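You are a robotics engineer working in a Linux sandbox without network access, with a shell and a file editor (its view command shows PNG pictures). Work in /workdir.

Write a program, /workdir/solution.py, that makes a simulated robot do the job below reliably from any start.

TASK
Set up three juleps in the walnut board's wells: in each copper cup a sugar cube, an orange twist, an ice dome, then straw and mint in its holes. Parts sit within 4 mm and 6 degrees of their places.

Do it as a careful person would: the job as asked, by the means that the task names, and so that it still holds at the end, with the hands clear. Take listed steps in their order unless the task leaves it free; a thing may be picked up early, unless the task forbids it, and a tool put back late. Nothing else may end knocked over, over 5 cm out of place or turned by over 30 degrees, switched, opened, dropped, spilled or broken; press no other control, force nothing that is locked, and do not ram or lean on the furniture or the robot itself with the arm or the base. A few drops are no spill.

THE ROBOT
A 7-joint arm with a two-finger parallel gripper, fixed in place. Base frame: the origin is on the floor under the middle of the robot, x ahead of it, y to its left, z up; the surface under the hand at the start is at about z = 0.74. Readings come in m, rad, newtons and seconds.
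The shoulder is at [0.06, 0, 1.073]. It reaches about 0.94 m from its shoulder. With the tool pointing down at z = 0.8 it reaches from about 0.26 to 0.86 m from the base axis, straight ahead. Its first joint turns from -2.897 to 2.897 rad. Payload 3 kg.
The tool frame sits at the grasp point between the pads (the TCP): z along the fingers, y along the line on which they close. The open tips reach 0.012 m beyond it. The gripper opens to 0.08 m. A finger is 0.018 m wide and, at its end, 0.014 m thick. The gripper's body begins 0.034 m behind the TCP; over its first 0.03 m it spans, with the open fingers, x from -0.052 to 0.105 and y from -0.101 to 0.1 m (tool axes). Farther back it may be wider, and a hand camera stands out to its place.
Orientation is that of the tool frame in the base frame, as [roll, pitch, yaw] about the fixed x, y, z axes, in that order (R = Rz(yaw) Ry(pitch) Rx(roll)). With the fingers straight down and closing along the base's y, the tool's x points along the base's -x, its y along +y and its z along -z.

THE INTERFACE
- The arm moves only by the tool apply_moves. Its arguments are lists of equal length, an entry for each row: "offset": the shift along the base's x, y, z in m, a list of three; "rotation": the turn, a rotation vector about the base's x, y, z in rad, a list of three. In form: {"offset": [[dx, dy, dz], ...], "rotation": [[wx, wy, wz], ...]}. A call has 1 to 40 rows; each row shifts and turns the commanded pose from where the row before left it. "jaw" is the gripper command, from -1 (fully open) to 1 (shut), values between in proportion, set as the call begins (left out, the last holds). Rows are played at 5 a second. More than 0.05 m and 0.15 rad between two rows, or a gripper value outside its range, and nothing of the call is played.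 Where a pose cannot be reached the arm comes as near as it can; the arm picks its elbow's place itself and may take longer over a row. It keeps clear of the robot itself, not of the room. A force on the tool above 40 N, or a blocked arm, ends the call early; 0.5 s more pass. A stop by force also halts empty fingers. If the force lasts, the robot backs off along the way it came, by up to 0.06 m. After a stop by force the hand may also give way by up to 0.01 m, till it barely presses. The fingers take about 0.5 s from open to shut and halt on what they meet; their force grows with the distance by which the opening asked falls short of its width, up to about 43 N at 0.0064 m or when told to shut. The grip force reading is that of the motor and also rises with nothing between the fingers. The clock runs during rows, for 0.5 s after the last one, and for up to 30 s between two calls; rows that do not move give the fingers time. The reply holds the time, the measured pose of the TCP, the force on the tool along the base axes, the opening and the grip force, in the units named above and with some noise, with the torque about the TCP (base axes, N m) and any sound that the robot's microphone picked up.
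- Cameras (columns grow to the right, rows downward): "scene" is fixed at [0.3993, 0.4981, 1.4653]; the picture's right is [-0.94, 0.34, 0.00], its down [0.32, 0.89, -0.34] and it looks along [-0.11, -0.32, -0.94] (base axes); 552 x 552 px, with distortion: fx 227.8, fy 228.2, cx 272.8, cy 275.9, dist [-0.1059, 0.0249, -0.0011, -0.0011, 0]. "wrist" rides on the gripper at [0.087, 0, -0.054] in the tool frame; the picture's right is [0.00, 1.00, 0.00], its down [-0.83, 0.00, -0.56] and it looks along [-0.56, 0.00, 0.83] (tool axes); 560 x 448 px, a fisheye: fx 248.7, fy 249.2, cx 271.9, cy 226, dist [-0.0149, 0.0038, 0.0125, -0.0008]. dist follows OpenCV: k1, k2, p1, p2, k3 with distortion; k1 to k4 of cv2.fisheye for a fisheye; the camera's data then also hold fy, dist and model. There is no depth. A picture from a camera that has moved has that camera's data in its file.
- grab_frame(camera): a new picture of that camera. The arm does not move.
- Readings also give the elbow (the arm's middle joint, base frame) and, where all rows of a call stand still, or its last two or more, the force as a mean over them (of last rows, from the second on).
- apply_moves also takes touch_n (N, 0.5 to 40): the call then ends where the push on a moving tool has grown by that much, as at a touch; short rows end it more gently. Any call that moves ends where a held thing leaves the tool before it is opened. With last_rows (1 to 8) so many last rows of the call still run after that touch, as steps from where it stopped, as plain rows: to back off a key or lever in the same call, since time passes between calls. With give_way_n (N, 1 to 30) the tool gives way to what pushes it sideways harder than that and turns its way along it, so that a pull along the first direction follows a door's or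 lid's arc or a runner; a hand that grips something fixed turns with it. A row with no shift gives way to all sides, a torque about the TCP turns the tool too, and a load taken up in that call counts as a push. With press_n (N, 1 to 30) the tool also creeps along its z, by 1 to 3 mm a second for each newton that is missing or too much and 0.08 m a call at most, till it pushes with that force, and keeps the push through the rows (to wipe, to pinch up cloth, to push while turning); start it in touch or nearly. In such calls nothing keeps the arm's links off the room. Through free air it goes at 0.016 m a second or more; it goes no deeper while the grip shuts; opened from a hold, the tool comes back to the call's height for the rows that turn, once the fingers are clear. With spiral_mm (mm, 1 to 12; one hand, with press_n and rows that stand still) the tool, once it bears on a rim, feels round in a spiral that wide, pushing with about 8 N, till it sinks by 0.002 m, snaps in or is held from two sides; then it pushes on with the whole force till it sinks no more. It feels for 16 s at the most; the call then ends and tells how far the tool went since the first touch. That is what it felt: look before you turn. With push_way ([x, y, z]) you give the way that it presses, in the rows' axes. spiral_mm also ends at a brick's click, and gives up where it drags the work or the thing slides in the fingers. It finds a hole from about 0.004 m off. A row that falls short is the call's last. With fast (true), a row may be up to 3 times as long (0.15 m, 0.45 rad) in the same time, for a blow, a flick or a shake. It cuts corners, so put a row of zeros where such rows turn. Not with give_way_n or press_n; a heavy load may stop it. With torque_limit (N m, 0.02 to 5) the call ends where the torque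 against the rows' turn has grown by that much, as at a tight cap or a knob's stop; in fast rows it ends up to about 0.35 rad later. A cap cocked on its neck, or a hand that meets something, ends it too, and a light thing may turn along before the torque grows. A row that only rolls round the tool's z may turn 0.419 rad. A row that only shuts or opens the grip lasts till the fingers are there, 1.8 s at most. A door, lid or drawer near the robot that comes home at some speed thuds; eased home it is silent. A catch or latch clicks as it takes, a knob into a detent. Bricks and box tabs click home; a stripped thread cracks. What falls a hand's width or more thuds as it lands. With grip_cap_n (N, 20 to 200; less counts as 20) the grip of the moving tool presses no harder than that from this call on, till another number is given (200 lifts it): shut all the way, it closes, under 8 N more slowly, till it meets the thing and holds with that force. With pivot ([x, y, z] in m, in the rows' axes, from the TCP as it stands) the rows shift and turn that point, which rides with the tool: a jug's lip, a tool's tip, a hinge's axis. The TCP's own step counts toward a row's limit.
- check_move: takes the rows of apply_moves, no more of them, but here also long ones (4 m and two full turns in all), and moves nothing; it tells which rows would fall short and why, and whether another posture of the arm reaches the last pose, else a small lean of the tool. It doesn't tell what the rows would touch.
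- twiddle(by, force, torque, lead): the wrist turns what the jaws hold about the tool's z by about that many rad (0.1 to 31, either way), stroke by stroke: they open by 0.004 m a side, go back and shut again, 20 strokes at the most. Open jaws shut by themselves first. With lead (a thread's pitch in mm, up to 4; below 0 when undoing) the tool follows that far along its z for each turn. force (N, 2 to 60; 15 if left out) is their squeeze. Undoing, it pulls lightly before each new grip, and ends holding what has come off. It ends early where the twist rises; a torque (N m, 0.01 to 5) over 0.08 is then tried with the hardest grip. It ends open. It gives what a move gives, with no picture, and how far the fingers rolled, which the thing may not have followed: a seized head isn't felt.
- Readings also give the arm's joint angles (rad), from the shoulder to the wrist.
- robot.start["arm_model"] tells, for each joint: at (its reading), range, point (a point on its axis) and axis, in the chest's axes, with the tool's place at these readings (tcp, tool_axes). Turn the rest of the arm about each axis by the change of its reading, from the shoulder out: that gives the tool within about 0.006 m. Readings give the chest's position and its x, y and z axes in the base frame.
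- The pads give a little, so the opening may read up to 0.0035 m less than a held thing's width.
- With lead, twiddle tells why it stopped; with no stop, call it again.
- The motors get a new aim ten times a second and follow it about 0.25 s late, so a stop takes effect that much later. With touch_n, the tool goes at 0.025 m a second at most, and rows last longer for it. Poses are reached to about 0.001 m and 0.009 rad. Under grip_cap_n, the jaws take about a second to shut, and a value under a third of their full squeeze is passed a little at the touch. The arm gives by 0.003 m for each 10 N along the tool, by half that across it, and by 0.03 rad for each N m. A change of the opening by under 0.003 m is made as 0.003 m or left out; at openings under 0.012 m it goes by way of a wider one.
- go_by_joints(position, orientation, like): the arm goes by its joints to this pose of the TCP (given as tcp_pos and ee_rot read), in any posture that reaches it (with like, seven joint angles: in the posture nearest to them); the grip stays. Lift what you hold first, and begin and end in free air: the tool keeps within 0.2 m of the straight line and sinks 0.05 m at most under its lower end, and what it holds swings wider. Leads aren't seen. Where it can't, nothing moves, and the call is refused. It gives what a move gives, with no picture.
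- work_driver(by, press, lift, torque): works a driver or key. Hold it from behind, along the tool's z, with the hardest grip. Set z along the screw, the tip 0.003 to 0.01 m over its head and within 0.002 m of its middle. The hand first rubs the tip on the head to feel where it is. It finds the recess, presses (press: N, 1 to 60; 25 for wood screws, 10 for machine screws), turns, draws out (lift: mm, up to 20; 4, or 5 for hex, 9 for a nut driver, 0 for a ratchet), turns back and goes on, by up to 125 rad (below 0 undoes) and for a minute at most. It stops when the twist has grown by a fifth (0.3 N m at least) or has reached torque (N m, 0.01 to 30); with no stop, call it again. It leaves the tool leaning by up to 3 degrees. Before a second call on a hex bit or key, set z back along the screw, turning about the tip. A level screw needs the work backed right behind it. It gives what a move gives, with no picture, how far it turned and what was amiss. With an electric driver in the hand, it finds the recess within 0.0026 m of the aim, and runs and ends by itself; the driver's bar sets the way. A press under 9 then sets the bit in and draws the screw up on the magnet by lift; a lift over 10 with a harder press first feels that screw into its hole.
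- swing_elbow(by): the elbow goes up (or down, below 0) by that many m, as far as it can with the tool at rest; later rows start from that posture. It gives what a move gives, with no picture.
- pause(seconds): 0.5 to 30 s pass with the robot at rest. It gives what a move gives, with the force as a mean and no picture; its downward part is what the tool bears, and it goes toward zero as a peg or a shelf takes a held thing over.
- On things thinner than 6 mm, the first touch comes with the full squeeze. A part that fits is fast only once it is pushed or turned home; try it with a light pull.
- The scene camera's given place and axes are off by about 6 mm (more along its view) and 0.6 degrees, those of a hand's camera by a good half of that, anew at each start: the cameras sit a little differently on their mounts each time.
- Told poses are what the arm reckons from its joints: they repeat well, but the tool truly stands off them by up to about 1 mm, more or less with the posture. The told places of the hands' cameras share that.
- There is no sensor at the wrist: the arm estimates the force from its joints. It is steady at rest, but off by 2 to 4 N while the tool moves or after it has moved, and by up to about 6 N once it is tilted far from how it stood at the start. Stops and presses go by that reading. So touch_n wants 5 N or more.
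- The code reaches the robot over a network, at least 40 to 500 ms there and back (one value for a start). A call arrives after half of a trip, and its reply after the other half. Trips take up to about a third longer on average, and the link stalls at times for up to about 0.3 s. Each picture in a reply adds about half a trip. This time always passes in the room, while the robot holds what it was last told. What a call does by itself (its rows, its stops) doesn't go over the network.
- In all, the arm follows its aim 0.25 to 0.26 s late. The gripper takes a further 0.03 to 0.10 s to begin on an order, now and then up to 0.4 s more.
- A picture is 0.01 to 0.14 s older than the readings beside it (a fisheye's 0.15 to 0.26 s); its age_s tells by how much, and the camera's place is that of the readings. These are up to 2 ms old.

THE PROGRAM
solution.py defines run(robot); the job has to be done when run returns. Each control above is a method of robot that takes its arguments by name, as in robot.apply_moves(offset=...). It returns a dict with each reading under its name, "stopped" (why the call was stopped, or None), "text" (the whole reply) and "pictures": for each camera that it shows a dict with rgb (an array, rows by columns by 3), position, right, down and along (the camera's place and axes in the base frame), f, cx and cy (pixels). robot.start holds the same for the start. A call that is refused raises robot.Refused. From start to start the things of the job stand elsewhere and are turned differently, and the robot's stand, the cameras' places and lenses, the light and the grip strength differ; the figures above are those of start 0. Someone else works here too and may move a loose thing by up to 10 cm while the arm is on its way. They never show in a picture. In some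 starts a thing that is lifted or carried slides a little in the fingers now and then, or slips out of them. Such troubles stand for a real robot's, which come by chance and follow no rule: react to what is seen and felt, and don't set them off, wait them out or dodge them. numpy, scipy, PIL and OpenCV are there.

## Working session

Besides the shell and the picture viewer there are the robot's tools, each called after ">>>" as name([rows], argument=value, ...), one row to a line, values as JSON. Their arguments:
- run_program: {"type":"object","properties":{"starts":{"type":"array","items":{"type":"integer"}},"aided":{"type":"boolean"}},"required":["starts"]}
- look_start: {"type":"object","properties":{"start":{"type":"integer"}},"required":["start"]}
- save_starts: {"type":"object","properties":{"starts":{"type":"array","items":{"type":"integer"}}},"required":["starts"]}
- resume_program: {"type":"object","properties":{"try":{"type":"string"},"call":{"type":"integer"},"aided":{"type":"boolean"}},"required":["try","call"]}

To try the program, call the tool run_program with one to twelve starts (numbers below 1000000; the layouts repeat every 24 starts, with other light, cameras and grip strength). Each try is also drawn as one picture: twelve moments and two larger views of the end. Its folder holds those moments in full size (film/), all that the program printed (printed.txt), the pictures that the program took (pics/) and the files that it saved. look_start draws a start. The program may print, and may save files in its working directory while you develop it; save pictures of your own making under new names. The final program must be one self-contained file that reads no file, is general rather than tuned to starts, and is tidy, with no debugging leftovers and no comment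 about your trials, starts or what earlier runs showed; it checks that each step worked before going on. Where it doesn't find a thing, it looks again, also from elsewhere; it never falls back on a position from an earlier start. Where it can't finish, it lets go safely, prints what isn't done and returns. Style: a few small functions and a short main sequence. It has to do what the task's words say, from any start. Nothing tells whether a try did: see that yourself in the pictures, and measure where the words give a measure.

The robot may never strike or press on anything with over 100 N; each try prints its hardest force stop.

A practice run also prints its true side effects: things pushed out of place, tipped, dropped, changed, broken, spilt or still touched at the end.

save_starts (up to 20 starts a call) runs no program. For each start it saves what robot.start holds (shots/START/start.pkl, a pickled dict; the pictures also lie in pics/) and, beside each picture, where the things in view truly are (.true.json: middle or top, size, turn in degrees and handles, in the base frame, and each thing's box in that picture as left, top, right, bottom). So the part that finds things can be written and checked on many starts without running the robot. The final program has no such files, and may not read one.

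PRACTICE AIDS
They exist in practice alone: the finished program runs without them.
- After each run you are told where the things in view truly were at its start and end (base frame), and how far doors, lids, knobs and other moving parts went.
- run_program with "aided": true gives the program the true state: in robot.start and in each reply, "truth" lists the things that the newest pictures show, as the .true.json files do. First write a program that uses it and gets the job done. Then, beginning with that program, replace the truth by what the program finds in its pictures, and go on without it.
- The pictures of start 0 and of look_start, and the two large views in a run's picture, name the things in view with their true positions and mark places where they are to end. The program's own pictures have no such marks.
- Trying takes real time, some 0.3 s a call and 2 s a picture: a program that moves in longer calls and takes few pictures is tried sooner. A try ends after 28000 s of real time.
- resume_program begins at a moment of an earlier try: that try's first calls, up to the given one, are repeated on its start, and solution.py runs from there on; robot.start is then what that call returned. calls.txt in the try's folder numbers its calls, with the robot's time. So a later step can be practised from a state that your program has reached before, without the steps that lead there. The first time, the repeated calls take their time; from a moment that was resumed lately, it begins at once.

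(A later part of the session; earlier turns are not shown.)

```bash
cd /workdir; ls runs | tail -8; wc -l src/*.py; for s in 75 21 142; do echo "=== $s"; grep -E "DROP|PRINT|about|searched|plan|choose|STOP|RESULT|set_upright" runs/058_start$s/log.txt | grep -v SHORT | cut -c1-150 | awk '/plan/{n++; if(n>1) next} !/plan/{n=0} 1' | head -50; done
```

```text
057_start119
057_start142
057_start21
057_start75
058_start108
058_start142
058_start21
058_start75
   187 src/a_geom.py
   161 src/b_arm.py
   148 src/c_pic.py
   101 src/d_cal.py
   223 src/e_find.py
    72 src/e_tumb.py
    79 src/f_peek.py
   223 src/f_stick.py
   155 src/g_room.py
   181 src/h_plan.py
   112 src/h_push.py
   227 src/i_hand.py
   155 src/j_count.py
   631 src/k_job.py
  2655 total
=== 75
  78   93.7    plan [474.  717.4 787.5] 0.2 tilt 0.20
  98  147.6 DROP copper cup [550.1 243.  740. ]
  99  148.6 PRINT trouble: the copper cup slipped from the fingers
 109  159.7    about [array([474. , 717.4, 787.5]), array([369.9, 580.6, 787.5]), array([551.3, 255.9, 787.5])]
 122  177.6    plan [474.  717.4 787.5] 0.2 tilt 0.20
 166  230.7 RESULT True
 166  230.7    plan [474.  717.4 787.5] 0.2 tilt 0.20
 186  255.9 DROP copper cup [552.1 237.  740. ]
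 187  256.9 PRINT trouble: the copper cup slipped from the fingers
 258  349.8    searched [(array([473.9, 717.5, 787.5]), np.float64(1.0), np.float64(0.87))]
 258  349.8    about [array([473.9, 717.5, 787.5])]
 273  403.6    plan [473.9 717.5 787.5] 0.2 tilt 0.20
 316  462.9 STOP set_cup/edge_in stopped in row 1: the force on the tool changed by as much as was asked; the commanded pose now lies on the row's lin
 357  504.0 RESULT True
 357  504.0    plan [658.4 459.  784.3] 0.2 tilt 0.15
 377  535.5 DROP ice dome [552.1 237.  740. ]
 378  536.5 PRINT trouble: the ice dome slipped from the fingers
 387  546.8    about [array([658.4, 459. , 784.3]), array([594.2, 519.2, 784.2]), array([548.2, 245.1, 780.1])]
 387  546.8    plan [658.4 459.  784.3] 0.2 tilt 0.15
 426  592.4 RESULT True
 426  592.4    plan [658.4 459.  784.3] 0.2 tilt 0.15
 449  624.2 DROP ice dome [552.1 237.  740. ]
 450  625.3 PRINT trouble: the ice dome slipped from the fingers
 459  635.3    about [array([594.2, 519.2, 784.2]), array([565.3, 252.1, 780.1])]
 459  635.3    plan [594.2 519.2 784.2] 0.2 tilt 0.15
 496  680.7 RESULT True
=== 21
  76   99.1    plan [ 73.5 714.3 787.5] 0.0 tilt 0.00
 100  159.3 DROP copper cup [292.  396.6 740. ]
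 101  160.4 PRINT trouble: the copper cup slipped from the fingers
 110  171.3    about [array([224.4, 823.3, 787.5]), array([143. , 611.8, 787.5]), array([218.4, 354.4, 767.9])]
 123  199.2    plan [218.4 354.4 767.9] 4.4 tilt 0.80
 123  199.2    choose [218.4 354.4 767.9] 0.4 [24.6  0.  12.4]
 141  227.8    held set_upright/fetch off [-1.1 -0.7 -1.2] tilt 87/86 yaw 3 w 58.7 f 19.7 level 
 145  239.7 STOP set_upright/set_down stopped in row 2: the force on the tool changed by as much as was asked; the commanded pose now lies on the row'
 158  271.3    about [array([224.4, 823.3, 787.5]), array([143. , 611.8, 787.5]), array([377.6, 230.9, 767.3])]
 158  271.3    plan [377.6 230.9 767.3] 1.2 tilt 0.80
 158  271.3    choose [377.6 230.9 767.3] 0.0 [-25.1   0.   -3. ]
 176  314.0    held set_upright/fetch off [ 1.5 -0.2  0.6] tilt 88/87 yaw 7 w 57.8 f 17.0 level 
 178  322.6 STOP set_upright/set_down stopped in row 2: the force on the tool changed by as much as was asked; the commanded pose now lies on the row'
 187  336.0    about [array([224.4, 823.3, 787.5]), array([143. , 611.8, 787.5]), array([281.5, 250.4, 787.5])]
 187  336.0    plan [224.4 823.3 787.5] 0.5 tilt 0.40
 231  398.6 RESULT True
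 231  398.6    plan [224.4 823.3 787.5] 0.5 tilt 0.40
 261  461.0    about [array([281.5, 250.4, 787.5]), array([135.8, 821.7, 787.5])]
 261  461.0 PRINT trouble: the copper cup isn't where it was
 261  461.0    plan [281.5 250.4 787.5] 0.5 tilt 0.40
 281  494.5 DROP copper cup [294.  396.6 740. ]
 282  495.6 PRINT trouble: the copper cup slipped from the fingers
 291  506.1    about [array([282.2, 250.7, 787.5]), array([297.5, 397.5, 787.5])]
 304  526.4    plan [282.2 250.7 787.5] 0.5 tilt 0.40
 327  563.3 STOP set_cup stopped in row 8: the held thing left the tool; the commanded pose is now the measured one [-1.3, 0.5, 0.4] [0.2413, 0.4835, 
 327  563.3 PRINT trouble: the copper cup slipped from the fingers
 371  626.3    about [array([282.2, 250.7, 787.5]), array([263.5, 633.8, 768. ])]
 371  626.3 PRINT trouble: the copper cup didn't arrive in its place
 371  626.3    plan [263.5 633.8 768. ] 1.7 tilt 1.00
 371  626.3    choose [263.5 633.8 768. ] 0.1 [-25.1   0.   -3. ]
 385  659.7    about [array([282.2, 250.7, 787.5]), array([265.3, 624.1, 778.1])]
 385  659.7 PRINT trouble: the copper cup isn't where it was
 385  659.7    plan [265.3 624.1 778.1] 3.8 tilt 1.00
 385  659.7    choose [265.3 624.1 778.1] 0.0 [-26.   -0.    4.8]
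 403  695.8    held set_upright/fetch off [-0.2 -2.3 -0.2] tilt 102/98 yaw 7 w 59.1 f 17.1 level 
 406  706.1 STOP set_upright/set_down stopped in row 2: the force on the tool changed by as much as was asked; the commanded pose now lies on the row'
 415  718.8    about [array([282.2, 250.7, 787.5]), array([490.2, 136.6, 767.1])]
 415  718.8    plan [490.2 136.6 767.1] 1.0 tilt 0.60
 415  718.8    choose [490.2 136.6 767.1] 0.0 [-25.1   0.   -3. ]
 433  756.2    held set_upright/fetch off [ 2.1 -1.1  0.5] tilt 87/87 yaw 1 w 57.8 f 16.8 level 
 437  768.8 STOP set_upright/set_down stopped in row 2: the force on the tool changed by as much as was asked; the commanded pose now lies on the row'
 446  781.8    about [array([282.2, 250.7, 787.5]), array([587.2, 107.8, 787.5])]
 446  781.8    plan [282.2 250.7 787.5] 0.5 tilt 0.40
 487  836.2 RESULT True
 487  836.2    plan [348.2 696.9 783.5] 0.0 tilt 0.00
 509  873.7 DROP ice dome [292.  396.6 740. ]
 510  874.8 PRINT trouble: the ice dome slipped from the fingers
 519  885.2    about [array([402.4, 627.7, 783.4]), array([294. , 766.2, 783.5]), array([259. , 340.8, 765.6])]
 519  885.2    plan [259.  340.8 765.6] inf 
 519  885.2    choose [259.  340.8 765.6] inf None
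=== 142
  78   95.3    plan [739.8 335.3 787.5] 0.0 tilt 0.00
  98  149.2 DROP copper cup [531.6 228.7 740. ]
  99  150.2 PRINT trouble: the copper cup slipped from the fingers
 109  161.5    about [array([621.6, 285. , 787.5]), array([441.8, 283.6, 787.5]), array([607.5, 190.5, 766.1])]
 122  187.4    plan [607.5 190.5 766.1] inf 
 122  187.4    choose [607.5 190.5 766.1] inf None
 122  187.4    plan [621.6 285.  787.5] 0.0 tilt 0.00
 163  236.7 RESULT True
 163  236.7    plan [607.5 190.5 766.1] inf 
 163  236.7    choose [607.5 190.5 766.1] inf None
 163  236.7    plan [441.8 283.6 787.5] 0.1 tilt 0.00
 183  261.9 DROP copper cup [383.6 228.7 740. ]
 184  263.0 PRINT trouble: the copper cup slipped from the fingers
 193  273.4    about [array([607.5, 190.5, 766.1]), array([389.8, 345.4, 766.7])]
 208  302.9    plan [607.5 190.5 766.1] inf 
 208  302.9    choose [607.5 190.5 766.1] inf None
 208  302.9    plan [389.8 345.4 766.7] 1.1 tilt 0.80
 208  302.9    choose [389.8 345.4 766.7] 0.0 [25.1 -0.  -3. ]
 229  338.1    held set_upright/fetch off [ 1.2  0.4 -0.4] tilt 87/87 yaw 2 w 59.4 f 17.7 level 
 244  366.5    about [array([607.5, 190.5, 766.1]), array([384.6, 475.5, 787.5])]
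 244  366.5    plan [607.5 190.5 766.1] inf 
 244  366.5    choose [607.5 190.5 766.1] inf None
 244  366.5    plan [607.5 190.5 766.1] inf 
 290  422.1 RESULT True
 290  422.1    plan [607.5 190.5 766.1] inf 
 290  422.1    choose [607.5 190.5 766.1] inf None
 290  422.1    plan [678.6 189.  783.9] 0.4 tilt 0.00
 313  462.6 DROP ice dome [519.6 224.7 740. ]
 314  463.6 PRINT trouble: the ice dome slipped from the fingers
 323  474.1    about [array([680.4,  12.9, 783.8]), array([678.8, 188.8, 783.8]), array([485.5, 187.2, 776. ])]
 323  474.1    plan [607.5 190.5 766.1] inf 
 323  474.1    choose [607.5 190.5 766.1] inf None
 323  474.1    plan [485.5 187.2 776. ] inf 
 323  474.1    choose [485.5 187.2 776. ] 5.1 [-51.1   0.   21.5]
 339  514.8 STOP set_upright/fetch/take stopped in row 1: the force on the tool changed by as much as was asked; the commanded pose now lies on the ro
 341  517.1 PRINT trouble: the fingers met something beside the ice dome
 341  517.1    plan [607.5 190.5 766.1] inf 
 341  517.1    choose [607.5 190.5 766.1] inf None
 341  517.1    plan [484.  188.3 771.7] inf 
 341  517.1    choose [484.  188.3 771.7] 6.2 [-54.    0.    5.6]
 355  537.8    about [array([680.4,  12.9, 783.8]), array([678.8, 188.8, 783.8]), array([508.7, 228.1, 764.9])]
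 355  537.8 PRINT trouble: the ice dome isn't where it was
 355  537.8    plan [607.5 190.5 766.1] inf 
 355  537.8    choose [607.5 190.5 766.1] inf None
 355  537.8    plan [508.7 228.1 764.9] inf 
 355  537.8    choose [508.7 228.1 764.9] inf None
 355  537.8    plan [680.4  12.9 783.8] 0.0 tilt 0.00
 400  610.7 RESULT True
 400  610.7    plan [607.5 190.5 766.1] inf 
 400  610.7    choose [607.5 190.5 766.1] inf None
```

```bash
cd /workdir; cat src/k_job.py; cat exp/m1.py
```

```text
# ------------------------------------------------------------------ taking a part

def look_closely(counter, part, yaw):
    """Measures a loose part from near by; raises Trouble if it isn't where it was."""
    hand, kind = counter.hand, part.kind
    hand.open(max(kind.opening, 0.05))
    pictures = hand.look_round(part.middle + 0.04 * UP * (kind in (CUP, DOME, STRAW)), yaw, 0.2 if kind is MINT else 0.16)
    if kind in (STRAW, MINT) and part.way[2] > 0.9:
        seen = sure([fit_planted(kind, pictures, part.pose(HOLE_DEPTH * UP) - HOLE_DEPTH * UP)], 0.6)
    elif kind in (STRAW, MINT):
        seen = find(kind, pictures, part.middle, 0.02)
    elif part.fallen:
        seen = sure([fit_fallen(kind, pictures, part.middle, bearing(part.way))], 0.7)
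    else:
        seen = find(kind, pictures, part.middle, 0.02, floor=COUNTER + FLOOR * round((part.foot[2] - COUNTER) / FLOOR))
    seen = [other for other in seen if np.linalg.norm(other.middle - part.middle) < 0.006 and other.way @ part.way > 0.99]
    if not seen:
        counter.look_about([kind], part.middle)
        raise Trouble(f"the {kind.name} isn't where it was")
    spin = turn_vector(seen[0].pose.R.T @ part.pose.R)[2]
    part.pose = seen[0].pose.spun(spin - wrap(spin, 2 * np.pi / max(kind.turns, 2)) * (kind.turns != ROUND))


def approach(hand, part, grasp):
    hand.open(part.kind.opening)
    hand.travel((part.pose @ grasp).backed(0.04))
    hand.raise_elbow()


def take(counter, part, grasp):
    """Goes the last way to a part and grips it. Fingers that land on the dish's rim try again, less wide open."""
    hand, kind, goal = counter.hand, part.kind, part.pose @ grasp
    try:
        arrived = hand.feel(goal)
        if not arrived and kind in (CUBE, TWIST) and np.linalg.norm(hand.pose.p - goal.p) < 0.006:
            hand.go(hand.aim.backed(0.0005))
            hand.open(kind.width + 0.004)
            arrived = hand.feel(goal)
        if not arrived:
            if np.linalg.norm(hand.pose.p - goal.p) > {MINT: 0.007, TWIST: 0.0045}.get(kind, 0.003):
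                raise Trouble(f"the fingers met something beside the {kind.name}")
            hand.go(hand.aim.backed(0.0005))
        hand.grip(part, grasp)
    except Trouble:
        counter.planner.shunned.append(goal)
        hand.open(kind.opening)
        hand.move(goal.backed(0.04), stride=0.015)
        raise
    counter.refresh()


def lift(hand):
    rise = 0.03 if hand.load.kind in (CUP, DOME) else 0.05
    hand.go(hand.aim.shifted(0.008 * UP), hand.aim.shifted(rise * UP), stride=0.015)
    hand.snap()


def fetch(counter, part, grasp):
    """Looks at a loose part and takes it, if it still lies there when the hand arrives."""
    hand = counter.hand
    for _ in range(2):
        look_closely(counter, part, hand.joints.split(part.pose @ grasp)[1])
        approach(hand, part, grasp)
        if still_shows(hand.snap(), part):
            break
    take(counter, part, grasp)
    lift(hand)


def showings(hand, pose):
    """Tool poses, turned like this one, that show the foot of the load against bare marble.
    The first are those to which the way is short and, for a cup, low."""
    low, shape, options = pose.R @ hand.held(0.015 * UP), hand.shape(), []
    sight, rough = low - pose.R @ LENS, thinned(shape, 0.012)
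    for spot in hand.relief.open_spots()[:14]:
        nears = (Pose(spot + sight * height / sight[2] - low, pose.R) for height in (0.05, 0.08, 0.12))
        for near in islice((near for near in nears if hand.headroom(near, shape) <= 0), 1):
            height = near.p[2] + hand.clearance(rough, hand.aim, near, pose)[0] if hand.load.kind is CUP else 0.0
            options.append((apart(spot, pose.p) + 5 * height, near))
    return (near for _, near in sorted(options, key=lambda option: option[0]) if hand.joints.solve(near) is not None)


def measure_load(hand, pose):
    """Finds out how a cup, straw or stalk hangs from the fingers while the tool is turned like this pose."""
    kind = hand.load.kind
    for near in islice(chain([pose] * (kind is MINT), showings(hand, pose)), 4):
        hand.travel(near)
        picture = hand.snap()
        guess = picture.tool @ hand.held
        seen = fit_held_cup(picture, guess) if kind is CUP else fit_held(picture, kind, guess)
        if seen.quality > 0.65:
            hand.held = picture.tool.inverse() @ seen.pose
            return
    raise Trouble(f"the {kind.name} doesn't hang as it should")


def set_down(counter, pose):
    """Lowers the load to a pose on the counter and leaves it there."""
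    hand = counter.hand
    goal = clear_of_counter(pose @ hand.held.inverse(), parting(hand.load.kind))
    hand.travel(goal.shifted(0.04 * UP))
    hand.raise_elbow()
    if not hand.feel(goal) and hand.pose.p[2] > goal.p[2] + 0.008:
        hand.feel(goal)
    hand.release()
    counter.refresh()


def put_back(counter):
    """Takes the load back to where it came from."""
    hand, part = counter.hand, counter.hand.load
    if part.kind in (STRAW, MINT) and part.way[2] > 0.9:
        upright = turn(swing(part.way, UP)) @ part.pose.R
        thread_in(hand, Pose(part.pose(0.02 * UP) - 0.02 * UP, upright), counter.dome_at(part.foot))
        hand.release()
    else:
        set_down(counter, part.pose)


def laying_place(counter, part, grasp):
    """A pose on the bare counter in which a part that is held so can be left lying, and then be taken from beyond its top."""
    planner, kind, best = counter.planner.among(counter.things(part)), part.kind, (np.inf, None)
    for spot, yaw in product(planner.relief.open_spots()[:16], ALL_ROUND[::2]):
        if best[0] > 0.5:
            foot = spot + kind.outline[0][1] * UP - 0.55 * kind.outline[-1][0] * heading(yaw)
            laid = Part(kind, foot, yaw, unit(heading(yaw) + slope_of(kind) * UP)).pose
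            rolled = min((laid.spun(angle) for angle in ALL_ROUND), key=lambda pose: (pose @ grasp).R[2, 2])
            cost = 3 * planner.relief.fine(laid(skin(kind, 0.004)) + 0.006 * UP)
            for pose in (laid @ grasp_on(kind, 0.75, 0.0), clear_of_counter(rolled @ grasp, kind.opening)):
                cost += planner.best([(pose, 0.0)], kind.opening)[0] if cost < best[0] else 0.0
            best = min(best, (cost, rolled), key=lambda option: option[0])
    if best[0] == np.inf:
        raise Missing(f"there is no room to lay the {kind.name} out")
    return best[1]


def set_upright(counter, part):
    """Stands a fallen cup or dome on the bare counter, or first turns it round; tells whether there was a way."""
    spots = [Pose(spot, np.eye(3)) for spot in counter.hand.relief.open_spots()[:10]]
    cost, grasp, spin, spot = min(((*counter.plan(part, spot), spot) for spot in spots),
                                  key=lambda option: option[0] + 2 * apart(option[3].p, part.foot))
    place, (risk, across) = spot.spun(spin), counter.choose(side_grasps(part), part)
    if risk + 3 < cost:
        grasp, place = across, laying_place(counter, part, across)
    if grasp:
        fetch(counter, part, grasp)
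        set_down(counter, place)
        counter.look_about([part.kind], part.middle)
    return bool(grasp)


def lay_out(counter, stalk, grasp):
    """Lays a stalk that is in the way, or hard to get at, on the bare counter."""
    hand, place = counter.hand, laying_place(counter, stalk, grasp)
    fetch(counter, stalk, grasp)
    set_down(counter, place)
    counter.note(MINT, hand.look_round(stalk.middle, hand.joints.split(hand.aim)[1], 0.22), stalk.middle, 0.06)
    counter.refresh()


def make_room(counter, kind, seat, host, cost):
    """Lays out a stalk if that makes it easier to bring a part of this kind; tells whether it did."""
    parts = [part for part in counter.loose if part.kind is kind]
    stalks = [stalk for stalk in counter.loose if stalk.kind is MINT
              and (kind is MINT or any(counter.plan(part, seat, host, stalk)[0] < cost - 1.5 for part in parts
                                       if apart(part.middle, stalk.middle) < 0.2))]
    options = [(*counter.choose(crown_grasps(stalk), stalk), stalk) for stalk in stalks]
    risk, grasp, stalk = min(options, key=lambda option: option[0], default=(np.inf, None, None))
    if risk < cost - 1:
        lay_out(counter, stalk, grasp)
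    return risk < cost - 1


def uncover(counter):
    """Takes away the stalks that lie across the dish, and looks for what they have hidden."""
    for stalk in counter.lying_stalks():
        stem = stalk.pose(np.outer(np.linspace(0, STICK, 60), UP))
        under = stem[counter.hand.relief.dish_rim[counter.hand.relief.cells(stem)] > 0]
        grasp = counter.choose(crown_grasps(stalk), stalk)[1] if len(under) else None
        if grasp:
            lay_out(counter, stalk, grasp)
            counter.look_about((CUBE, TWIST), under.mean(0))


# ------------------------------------------------------------------ putting a part in its place

def over(hand, seat, height):
    """The tool's pose that holds its load this high over where it is let go."""
    return release_pose(hand.load.kind, seat, hand.held.inverse()).shifted(height * UP)


def dips_in(hand):
    """Dips a straw into its hole; tells whether it went in. One that meets the rim slides up between the fingers."""
    held = hand.held
    free = hand.feel(hand.aim.shifted(-0.012 * UP))
    hand.snap()
    return free and held.inverse()(hand.held.p)[2] < 0.0025


def feel_in(hand, seat, depth):
    """Lowers the load into an opening this deep; tells whether it went in, and else lifts it off the rim again."""
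    hand.settle(seat)
    start, straw = hand.aim, hand.load.kind is STRAW
    if not straw or dips_in(hand):
        hand.feel(hand.aim.shifted(UP * (over(hand, seat, 0.0).p[2] - hand.aim.p[2])))
        hand.snap()
        if hand.pose.p[2] - over(hand, seat, 0.0).p[2] < (0.011 if straw else 0.005):
            return True
        sunk = seat.p[2] + depth - (hand.pose @ hand.held).p[2]
        hand.held = hand.held.backed(-np.clip(sunk - 0.001, -0.003, 0.03 if straw else 0.003))
    hand.go(start.shifted(0.008 * UP))
    return False


def edge_in(hand, seat):
    """Lowers a cup aslant until its low edge dips into the well, leads that edge to the wall and lets the rest follow."""
    def lower(height):
        return hand.feel(hand.aim.shifted(UP * (seat.p[2] + height - (hand.pose @ hand.held).p[2])))

    away = -unit(at_height(hand.aim.R[:, 0], 0.0))
    options = [(lead, Pose(seat.p, turn(0.12 * np.cross(UP, lead)) @ seat.R)) for lead in (away, -away)]
    lead, aslant = min(options, key=lambda option: hand.joints.solve(over(hand, option[1], 0.0)) is None)
    hand.go(over(hand, aslant.shifted(-0.002 * lead), WELL_DEPTH + 0.007))
    hand.settle(aslant.shifted(-0.002 * lead))
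    if lower(WELL_DEPTH + 0.001):
        hand.go(hand.aim.shifted(0.003 * lead), stride=0.0015)
        hand.settle(aslant.shifted(0.0013 * lead))
        if lower(0.0045):
            hand.feel(over(hand, seat, 0.003), over(hand, seat, 0.0))
    hand.snap()
    return (hand.pose @ hand.held).p[2] - seat.p[2] < 0.0035


def set_cup(hand, seat):
    """Centres a cup over its well by sight and lowers it in, trying a little to either side if it catches."""
    for aside in (0.0, 0.0008, -0.0008):
        measure_load(hand, over(hand, seat, 0.0))
        hand.travel(over(hand, seat, WELL_DEPTH + 0.018))
        hand.go(over(hand, seat, WELL_DEPTH + 0.008))
        if edge_in(hand, fit_well(hand.snap(), seat).shifted(aside * hand.aim.R[:, 1])):
            return
        hand.go(hand.aim.shifted(0.025 * UP))
    raise Trouble("a cup catches on the edge of its well")


def set_dome(hand, seat):
    depth = CUP_HEIGHT - DOME.seat[2]
    hand.travel(over(hand, seat, depth + 0.01))
    for aside in 0.002 * np.vstack([np.zeros(3), circle(4)]):
        hand.snap()
        hand.go(over(hand, seat.shifted(aside), depth - 0.002))
        if feel_in(hand, seat.shifted(aside), depth):
            return
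    raise Trouble("an ice dome catches on its cup's rim")


def drop_in(hand, seat):
    """Holds a cube or twist just over its cup; a cube so level that it won't tumble as it lands."""
    hand.travel(over(hand, seat, 0.02))
    hand.snap()
    hand.go(over(hand, seat, 0.009))
    if hand.load.kind is CUBE:
        hand.level(over(hand, seat, 0.0).R)
    hand.feel(hand.aim.shifted(over(hand, seat, 0.0).p - hand.pose.p))
    hand.snap()
    if hand.load.kind is TWIST and hand.width < hand.span - 0.0003:
        raise Trouble("a twist has rolled between the fingers")


def thread_in(hand, seat, dome):
    """Feeds a straw or stalk into a hole of a dome, or of the block, having measured how it hangs from the fingers."""
    depth = HOLE_DEPTH if dome else BLOCK_DEPTH
    for aside in 0.0012 * np.vstack([np.zeros((2, 3)), circle(6)]):
        measure_load(hand, over(hand, seat, 0.09))
        height = seat.p[2] + depth + 0.006 - (over(hand, seat, 0.0) @ hand.held).p[2]
        hand.travel(over(hand, seat, height + 0.012))
        picture = hand.snap()
        hole = seat.shifted(aside + (dome_offset(picture, dome) if dome and hand.load.kind is STRAW else 0.0))
        hand.go(over(hand, hole, height))
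        if feel_in(hand, hole, depth):
            return
    raise Trouble(f"the {hand.load.kind.name} doesn't find its hole")


def within_hole(stalk, seat):
    """Makes a stalk as it was seen agree with the play in its hole; gives the hole's floor as it must lie then."""
    rim = seat.inverse()(stalk.pose(HOLE_DEPTH * UP)) * [1, 1, 0]
    foot = rim + np.clip(seat.inverse()(stalk.foot) - rim, -2 * HOLE_PLAY, 2 * HOLE_PLAY) * [1, 1, 0]
    stalk.pose = hung(MINT, stalk.pose, seat(foot), seat(rim + HOLE_DEPTH * UP)).pose
    return Pose(seat(np.clip(0.0, np.maximum(foot, rim) - HOLE_PLAY, np.minimum(foot, rim) + HOLE_PLAY)), seat.R)


def grasps_from_above(stalk, hole):
    """Tool poses that take a planted stalk by its leaves with the fingers clear of the straw, each with a cost."""
    axes = turn(swing(UP, stalk.way)) @ hole.R
    return [(Pose(stalk.pose(CROWN * UP) - aside * axes[:, 0], axes @ turn(lean) @ facing(side + yaw)).backed(0.004),
             abs(yaw) + 100 * aside + 4 * np.linalg.norm(lean))
            for side, yaw, aside, lean in product((0.0, np.pi), (0.0, 0.25, -0.25, 0.5, -0.5), (0.0, 0.003, 0.006),
                                                  np.vstack([np.zeros(3), 0.15 * circle(4), 0.3 * circle(4)]))]


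def stand_up(counter, stalk, well):
    """Leans a planted stalk lightly on a wall of its hole, since it won't stay upright: on the side that brings it
    nearer to its place. The dome slides in its cup, so the stalk's foot first nudges it the other way."""
    hand, seat, place = counter.hand, counter.seat(MINT, well), counter.place(MINT, well)
    off = (counter.placed[well][CUP].foot - counter.place(CUP, well).p) @ place.R
    wall = place.R[:, 0] * (1 if off[0] < -0.0003 else -1)
    middle = at_height(place([off[0], off[1] / 2, 0.0]) - 0.001 * wall, seat.p[2])
< truncated lines 311-323 >
...go(hand.aim.shifted(0.003 * UP), leaning(0.0) @ hand.held.inverse(), stride=0.004)
    hand.go(leaning(HOLE_PLAY - 0.001) @ hand.held.inverse(), stride=0.002)
    hand.settle(leaning(HOLE_PLAY - 0.001))
    hand.go(hand.aim.shifted(0.0013 * wall), stride=0.0007)
    hand.go(hand.aim.shifted(UP * (seat.p[2] - 0.0002 - (hand.pose @ hand.held).p[2])))
    hand.snap()
    hand.release()


def deliver(counter, part, seat):
    hand, kind = counter.hand, part.kind
    if kind in (STRAW, MINT):
        thread_in(hand, seat, counter.dome_at(seat.p))
    else:
        {CUP: set_cup, CUBE: drop_in, TWIST: drop_in, DOME: set_dome}[kind](hand, seat)
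    hand.release()
    part.pose = seat


def bring(counter, kind, well):
    """Takes the handiest loose part of a kind to its seat at a well."""
    seat, host = counter.seat(kind, well), counter.host(kind, well)
    if kind in (CUBE, TWIST):
        uncover(counter)
    if not any(part.kind is kind for part in counter.loose):
        counter.search([kind], counter.sweep(-0.03))
    if any(set_upright(counter, part) for part in counter.loose if part.fallen):
        return
    plans = [(*counter.plan(part, seat, host), part) for part in counter.loose if part.kind is kind]
    if not plans:
        raise Missing(f"no {kind.name} can be found")
    cost, grasp, spin, part = min(plans, key=lambda option: option[0])
    if cost > 3.5 and make_room(counter, kind, seat, host, cost):
        return
    if cost == np.inf:
        raise Missing(f"the {kind.name} is out of reach")
    fetch(counter, part, grasp)
    deliver(counter, part, seat.spun(spin))
    counter.loose.remove(part)
    counter.placed[well][kind] = part
    counter.refresh()


def reseat(counter, part, seat):
    """Lifts a cup, dome or straw that sits badly, and puts it in again."""
    cost, grasp, spin = counter.plan(part, seat)
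    if cost == np.inf:
        raise Missing(f"the {part.kind.name} sits badly and is out of reach")
    approach(counter.hand, part, grasp)
    take(counter, part, grasp)
    lift(counter.hand)
    deliver(counter, part, seat.spun(spin))


# ------------------------------------------------------------------ nudging what lies in a cup

def peering_pose(hand, floor, yaw):
    """A pose that has the camera look down into a cup, past the stalk in hand."""
    shape, stem, options = hand.shape(), hand.held(np.outer(np.linspace(0, STICK, 20), UP)) - LENS, []
    for aside, tilt, roll in product((0, 0.8, -0.8, 1.6, -1.6), (0.1, -0.1), (0, 0.3, -0.3, 0.55, -0.55)):
        R = turn(roll * heading(yaw + aside)) @ facing(yaw + aside, tilt)
        pose = Pose(floor(0.15 * UP) - R @ LENS, R)
        pose = pose.shifted(UP * max(hand.headroom(pose, shape), 0.0))
        if unit(stem @ R.T)[:, 2].min() > -np.cos(0.22):
            options.append((pose(LENS)[2] + 0.01 * (abs(aside) + abs(roll)), pose))
    postures = ((hand.joints.solve(pose), cost, pose) for cost, pose in options)
    options = [(cost + 0.03 * hand.joints.unease(q), pose) for q, cost, pose in postures if q is not None]
    if not options:
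        raise Missing("a cup can't be looked into with a stalk in hand")
    return min(options, key=lambda option: option[0])[1]


def take_poker(counter, floor):
    """Takes a mint stalk; gives a pose of the tool from which to work with it on a floor, or None if room had to be made."""
    plans = [(*counter.planner.among(counter.things(stalk)).poker(stalk, floor.shifted(POKE_HEIGHT * UP)), stalk)
             for stalk in counter.lying_stalks()]
    cost, grasp, axes, stalk = min(plans, key=lambda option: option[0], default=(np.inf, None, None, None))
    if cost > 4.2 and make_room(counter, MINT, None, None, cost):
        return None
    if cost == np.inf:
        raise Missing("there is no stalk at hand to nudge with")
    fetch(counter, stalk, grasp)
    return Pose(floor(0.225 * UP), axes)


def plumb(hand, pose):
    """The tool's axes, nearest to those of this pose, at which the stalk in hand points straight down."""
    measure_load(hand, pose)
    return turn(swing(pose.R @ hand.held.R[:, 2], UP)) @ pose.R


def flat(floor, poses):
    """The places and yaws of poses on a cup's floor."""
    poses = [floor.inverse() @ pose for pose in poses]
    return np.array([complex(*pose.p[:2]) for pose in poses]), np.array([bearing(pose.R[:, 0]) for pose in poses])


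def poke(hand, axes, floor, start, end):
    """Lowers the stalk's tip to a cup's floor, pushes from start to end and takes it out again.
    Tells where the push began and ended; it has no end if the tip landed on something."""
    def tip_at(spot, height):
        return Pose(floor([spot.real, spot.imag, POKE_HEIGHT + height]) - axes @ hand.held.p, axes)

    def tip():
        return flat(floor, [hand.pose @ hand.held])[0][0]

    hand.travel(tip_at(start / 2, CUP_HEIGHT + 0.012))
    hand.go(tip_at(start, 0.04), tip_at(start, 0.018))
    hand.settle(tip_at(start, 0.0) @ hand.held)
    began, ended = tip(), None
    if not hand.feel(hand.aim.shifted(UP * (tip_at(start, 0.0).p - hand.pose.p)[2])):
        sunk = (hand.pose @ hand.held).p[2] - floor.p[2]
        if sunk < 0.007:
            hand.held = hand.held.shifted(-sunk * hand.held.R[:, 2])
            hand.go(hand.aim.shifted(POKE_HEIGHT * UP))
    if (hand.pose @ hand.held).p[2] - floor.p[2] < 0.007:
        began = tip()
        hand.go(hand.aim.shifted(tip_at(end, 0.0).p - tip_at(began, 0.0).p), stride=0.0015)
        ended = tip()
    back = hand.aim.shifted(0.002 * unit(tip_at(start, 0.0).p - tip_at(end, 0.0).p))
    hand.go(back, back.shifted(0.02 * UP), tip_at(end / 2, CUP_HEIGHT + 0.012))
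    return began, ended


def nudge(counter, well):
    """Pushes the cube and twist in a cup to their places with the tip of a mint stalk."""
    hand, floor = counter.hand, counter.floor(well)
    kinds = [kind for kind in (CUBE, TWIST) if kind in counter.placed[well]]
    nudger = Nudger(kinds, flat(floor, [counter.place(kind, well) for kind in kinds]), hand.dice)
    pose, last = take_poker(counter, floor), None
    if not pose:
        return
    peering = peering_pose(hand, floor, hand.joints.split(pose)[1])
    for allowed in np.linspace(0.5, 0.9, 24):
        hand.travel(peering)
        parts = counter.contents(well, [hand.snap()])
        if len(parts) < len(kinds) or max(error(part, counter.place(part.kind, well)) for part in parts) < allowed:
            break
        state = flat(floor, [part.pose for part in parts])
        if last:
            nudger.learn(*last, state)
        stroke = nudger.plan(state)
        last = state, *poke(hand, plumb(hand, pose), floor, *stroke)
    put_back(counter)


def rake(counter, stalk):
    """Pushes a stalk out of a tight or far corner with the tip of another."""
    hand = counter.hand
    look_closely(counter, stalk, hand.joints.azimuth(stalk.middle))
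    way = counter.planner.among(counter.things(stalk)).raking(stalk)[1]
    pose = way and take_poker(counter, Pose(way[0], np.eye(3)))
    if pose:
        axes = plumb(hand, pose)
        first, *rest = (Pose(tip - axes @ hand.held.p, axes) for tip in way)
        hand.travel(first.shifted(0.05 * UP))
        hand.raise_elbow()
        if hand.feel(first):
            hand.feel(*rest)
        hand.go(hand.aim.shifted(0.05 * UP), stride=0.02)
        put_back(counter)
        counter.look_about([MINT], stalk.middle)


def free_corners(counter):
    """Sees to the stalk that is hardest to grip while another is at hand to rake it out; tells whether there was need."""
    stalks = counter.lying_stalks()
    risks = [(*counter.choose(crown_grasps(stalk), stalk), stalk) for stalk in stalks if len(stalks) > 1]
    risk, grasp, stalk = max(risks, key=lambda option: option[0], default=(0.0, None, None))
    if risk > 4.2 and counter.planner.among(counter.things(stalk)).raking(stalk)[0] < risk - 1.5:
        rake(counter, stalk)
    elif risk > 3 and grasp:
        lay_out(counter, stalk, grasp)
    else:
        return False
    return True


# ------------------------------------------------------------------ checking and setting right

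def inspect(counter, kind, well):
    """The part as it stands at its seat, or None."""
    hand, seat = counter.hand, counter.seat(kind, well)
    hand.open(max(hand.width, 0.06))
    if kind in (STRAW, MINT):
        yaws = counter.board.yaw + np.array([0.25, 0.75, 1.25, 1.75]) * np.pi
        yaws = sorted(yaws, key=lambda yaw: wrap(yaw - hand.joints.azimuth(seat.p) - 0.8))
        stick = fit_planted(kind, [hand.look(seat.p + 0.195 * UP - 0.1 * heading(yaw), yaw, 0.3) for yaw in yaws], seat.p)
        return stick if stick.quality > 0.6 else None
    pictures = hand.look_round(seat(kind.outline[-1][0] * UP), hand.joints.split(hand.aim)[1], 0.14)
    return next(iter(find(kind, pictures, seat.p, 0.025, floor=seat.p[2])), None)


def error(part, seat):
    """How far a part is from its seat, as a share of the 4 mm and 6 degrees that are allowed."""
    turned = 0.0 if part.kind.turns == ROUND else wrap(part.yaw - bearing(seat.R[:, 0]), 2 * np.pi / part.kind.turns)
    return max(abs(part.foot[2] - seat.p[2]) / 0.004, apart(part.middle, seat.p) / 0.004, apart(part.foot, seat.p) / 0.004,
               np.hypot(turned, np.arccos(min(part.way[2], 1.0))) / np.radians(6))


def check_contents(counter, kind, well, leniency):
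    """Looks into a cup; tells whether what lies there is in its place, and else nudges it."""
    counter.hand.open(0.06)
    parts = counter.contents(well, counter.hand.look_round(counter.floor(well)(0.01 * UP), counter.board.yaw + np.pi / 2, 0.14, 0.06))
    for part in parts:
        counter.placed[well][part.kind].pose = part.pose
    if not any(part.kind is kind for part in parts):
        raise Missing(f"the {kind.name} doesn't show in its cup")
    if max(error(part, counter.place(part.kind, well)) for part in parts) < 0.72 + leniency:
        return True
    nudge(counter, well)
    return False


def check(counter, kind, well, leniency):
    """Looks at a part that has been put in; tells whether it is in its place, and else tries to set it right."""
    seen = inspect(counter, kind, well)
    if kind is CUP and not (seen and apart(seen.foot, counter.place(CUP, well).p) < 0.0017):
        counter.follow_board()
    part, seat, place = counter.placed[well][kind], counter.seat(kind, well), counter.place(kind, well)
    if not seen:
        del counter.placed[well][kind]
        counter.look_about([kind], seat.p)
        raise Trouble(f"the {kind.name} didn't arrive in its place")
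    part.pose = seen.face(counter.board.yaw).pose if kind.turns != ROUND else seen.pose
    seat = within_hole(part, seat) if kind is MINT else seat
    counter.refresh()
    if max(error(part, seat), error(part, place)) < (0.86 if kind in (STRAW, MINT) else 0.7) + leniency:
        return True
    if kind is MINT:
        stand_up(counter, part, well)
    else:
        reseat(counter, part, seat)
    return False


def recover(counter, kind, well):
    """Frees the hand after a trouble, and finds out where things have got to."""
    hand, part = counter.hand, counter.hand.load
    if part and hand.holds(part.kind):
        with suppress(Trouble):
            put_back(counter)
    if hand.load:
        spot, hand.load = hand.pose.p, None
        hand.open(parting(part.kind))
        hand.move(hand.aim.backed(0.04))
        if part in counter.loose:
            counter.loose.remove(part)
            if part.kind is kind and apart(spot, counter.place(kind, well).p) < 0.03:
                counter.placed[well][kind] = part
            else:
                counter.look_about([part.kind], spot)
    if part and part.kind is CUP:
        counter.follow_board()


def advance(counter, kind, well, leniency):
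    """Takes the next step to get a part of a kind into its place at a well; tells whether it is there."""
    if kind in counter.placed[well]:
        return (check_contents if kind in (CUBE, TWIST) else check)(counter, kind, well, leniency)
    if not (kind is MINT and leniency < 0.06 and free_corners(counter)):
        bring(counter, kind, well)
    return False


def fit(counter, kind, well, least=0.0):
    """Works at a part until it is in its place, asking a little less of it each time; tells whether it got there."""
    troubled = False
    for leniency in np.linspace(least, 0.13, 14):
        try:
            if troubled:
                troubled = False
                recover(counter, kind, well)
            if advance(counter, kind, well, leniency):
                return True
        except Trouble as trouble:
            print(f"trouble: {trouble}")
            troubled = True
            if isinstance(trouble, Missing):
                break
    with suppress(Trouble):
        recover(counter, kind, well)
    return False


def set_up(counter):
    """Builds the juleps layer by layer; gives what is left undone. A part that failed gets a second go,
    and the stalks, which a touch can shift, a second look."""
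    undone = []
    for kind in KINDS[1:]:
        wells = [well for well in (2, 1, 0) if counter.host(kind, well)]
        again = [well for well in wells if not fit(counter, kind, well) or kind is MINT]
        failed = [well for well in again if not fit(counter, kind, well, 0.1)]
        undone += [f"the {kind.name} of julep {well + 1}" for well in range(3) if well in failed or well not in wells]
    return undone


def run(robot):
    hand = Hand(robot)
    try:
        counter = survey(hand)
    except Trouble as trouble:
        print(f"not done: all three juleps, since {trouble}")
        return
    for missing in set_up(counter):
        print(f"not done: {missing}")
    with suppress(Trouble):
        hand.travel(Pose(at_height(counter.board.foot, 1.1), facing(counter.far)))
        hand.snap()

DROP = {}
_deliver = deliver
def deliver(counter, part, seat):
    hand, kind = counter.hand, part.kind
    if DROP.pop(kind.name, None):
        rng = np.random.default_rng(len(LOG['calls']))
        spots = [s for s in hand.relief.open_spots()[:20] if hand.joints.solve(Pose(s + 0.25 * UP, hand.aim.R)) is not None]
        spot = min(spots, key=lambda s: apart(s, counter.board.foot))
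        pose = Pose(spot + UP * (0.08 if kind is CUP else 0.11) - hand.aim.R @ hand.held.p, hand.aim.R)
        pose = pose.shifted(UP * max(hand.headroom(pose, hand.shape()), 0))
        hand.travel(pose); d = heading(rng.uniform(0, 6.28))
        hand.play(pose.shifted(-0.02 * d + 0.005 * UP)); say('DROP', kind.name, spot * 1e3)
        hand.play(pose.shifted(0.02 * d + 0.005 * UP), jaw=-1.0, stride=0.025)
        hand.check_load()
    return _deliver(counter, part, seat)
def _run(robot):
    hand = Hand(robot); counter = survey(hand)
    for kind, well, drop in ((CUP, 2, 1), (CUP, 1, 1), (DOME, 2, 1), (DOME, 1, 1)):
        DROP[kind.name] = drop
        if counter.host(kind, well): say('RESULT', fit(counter, kind, well))
```

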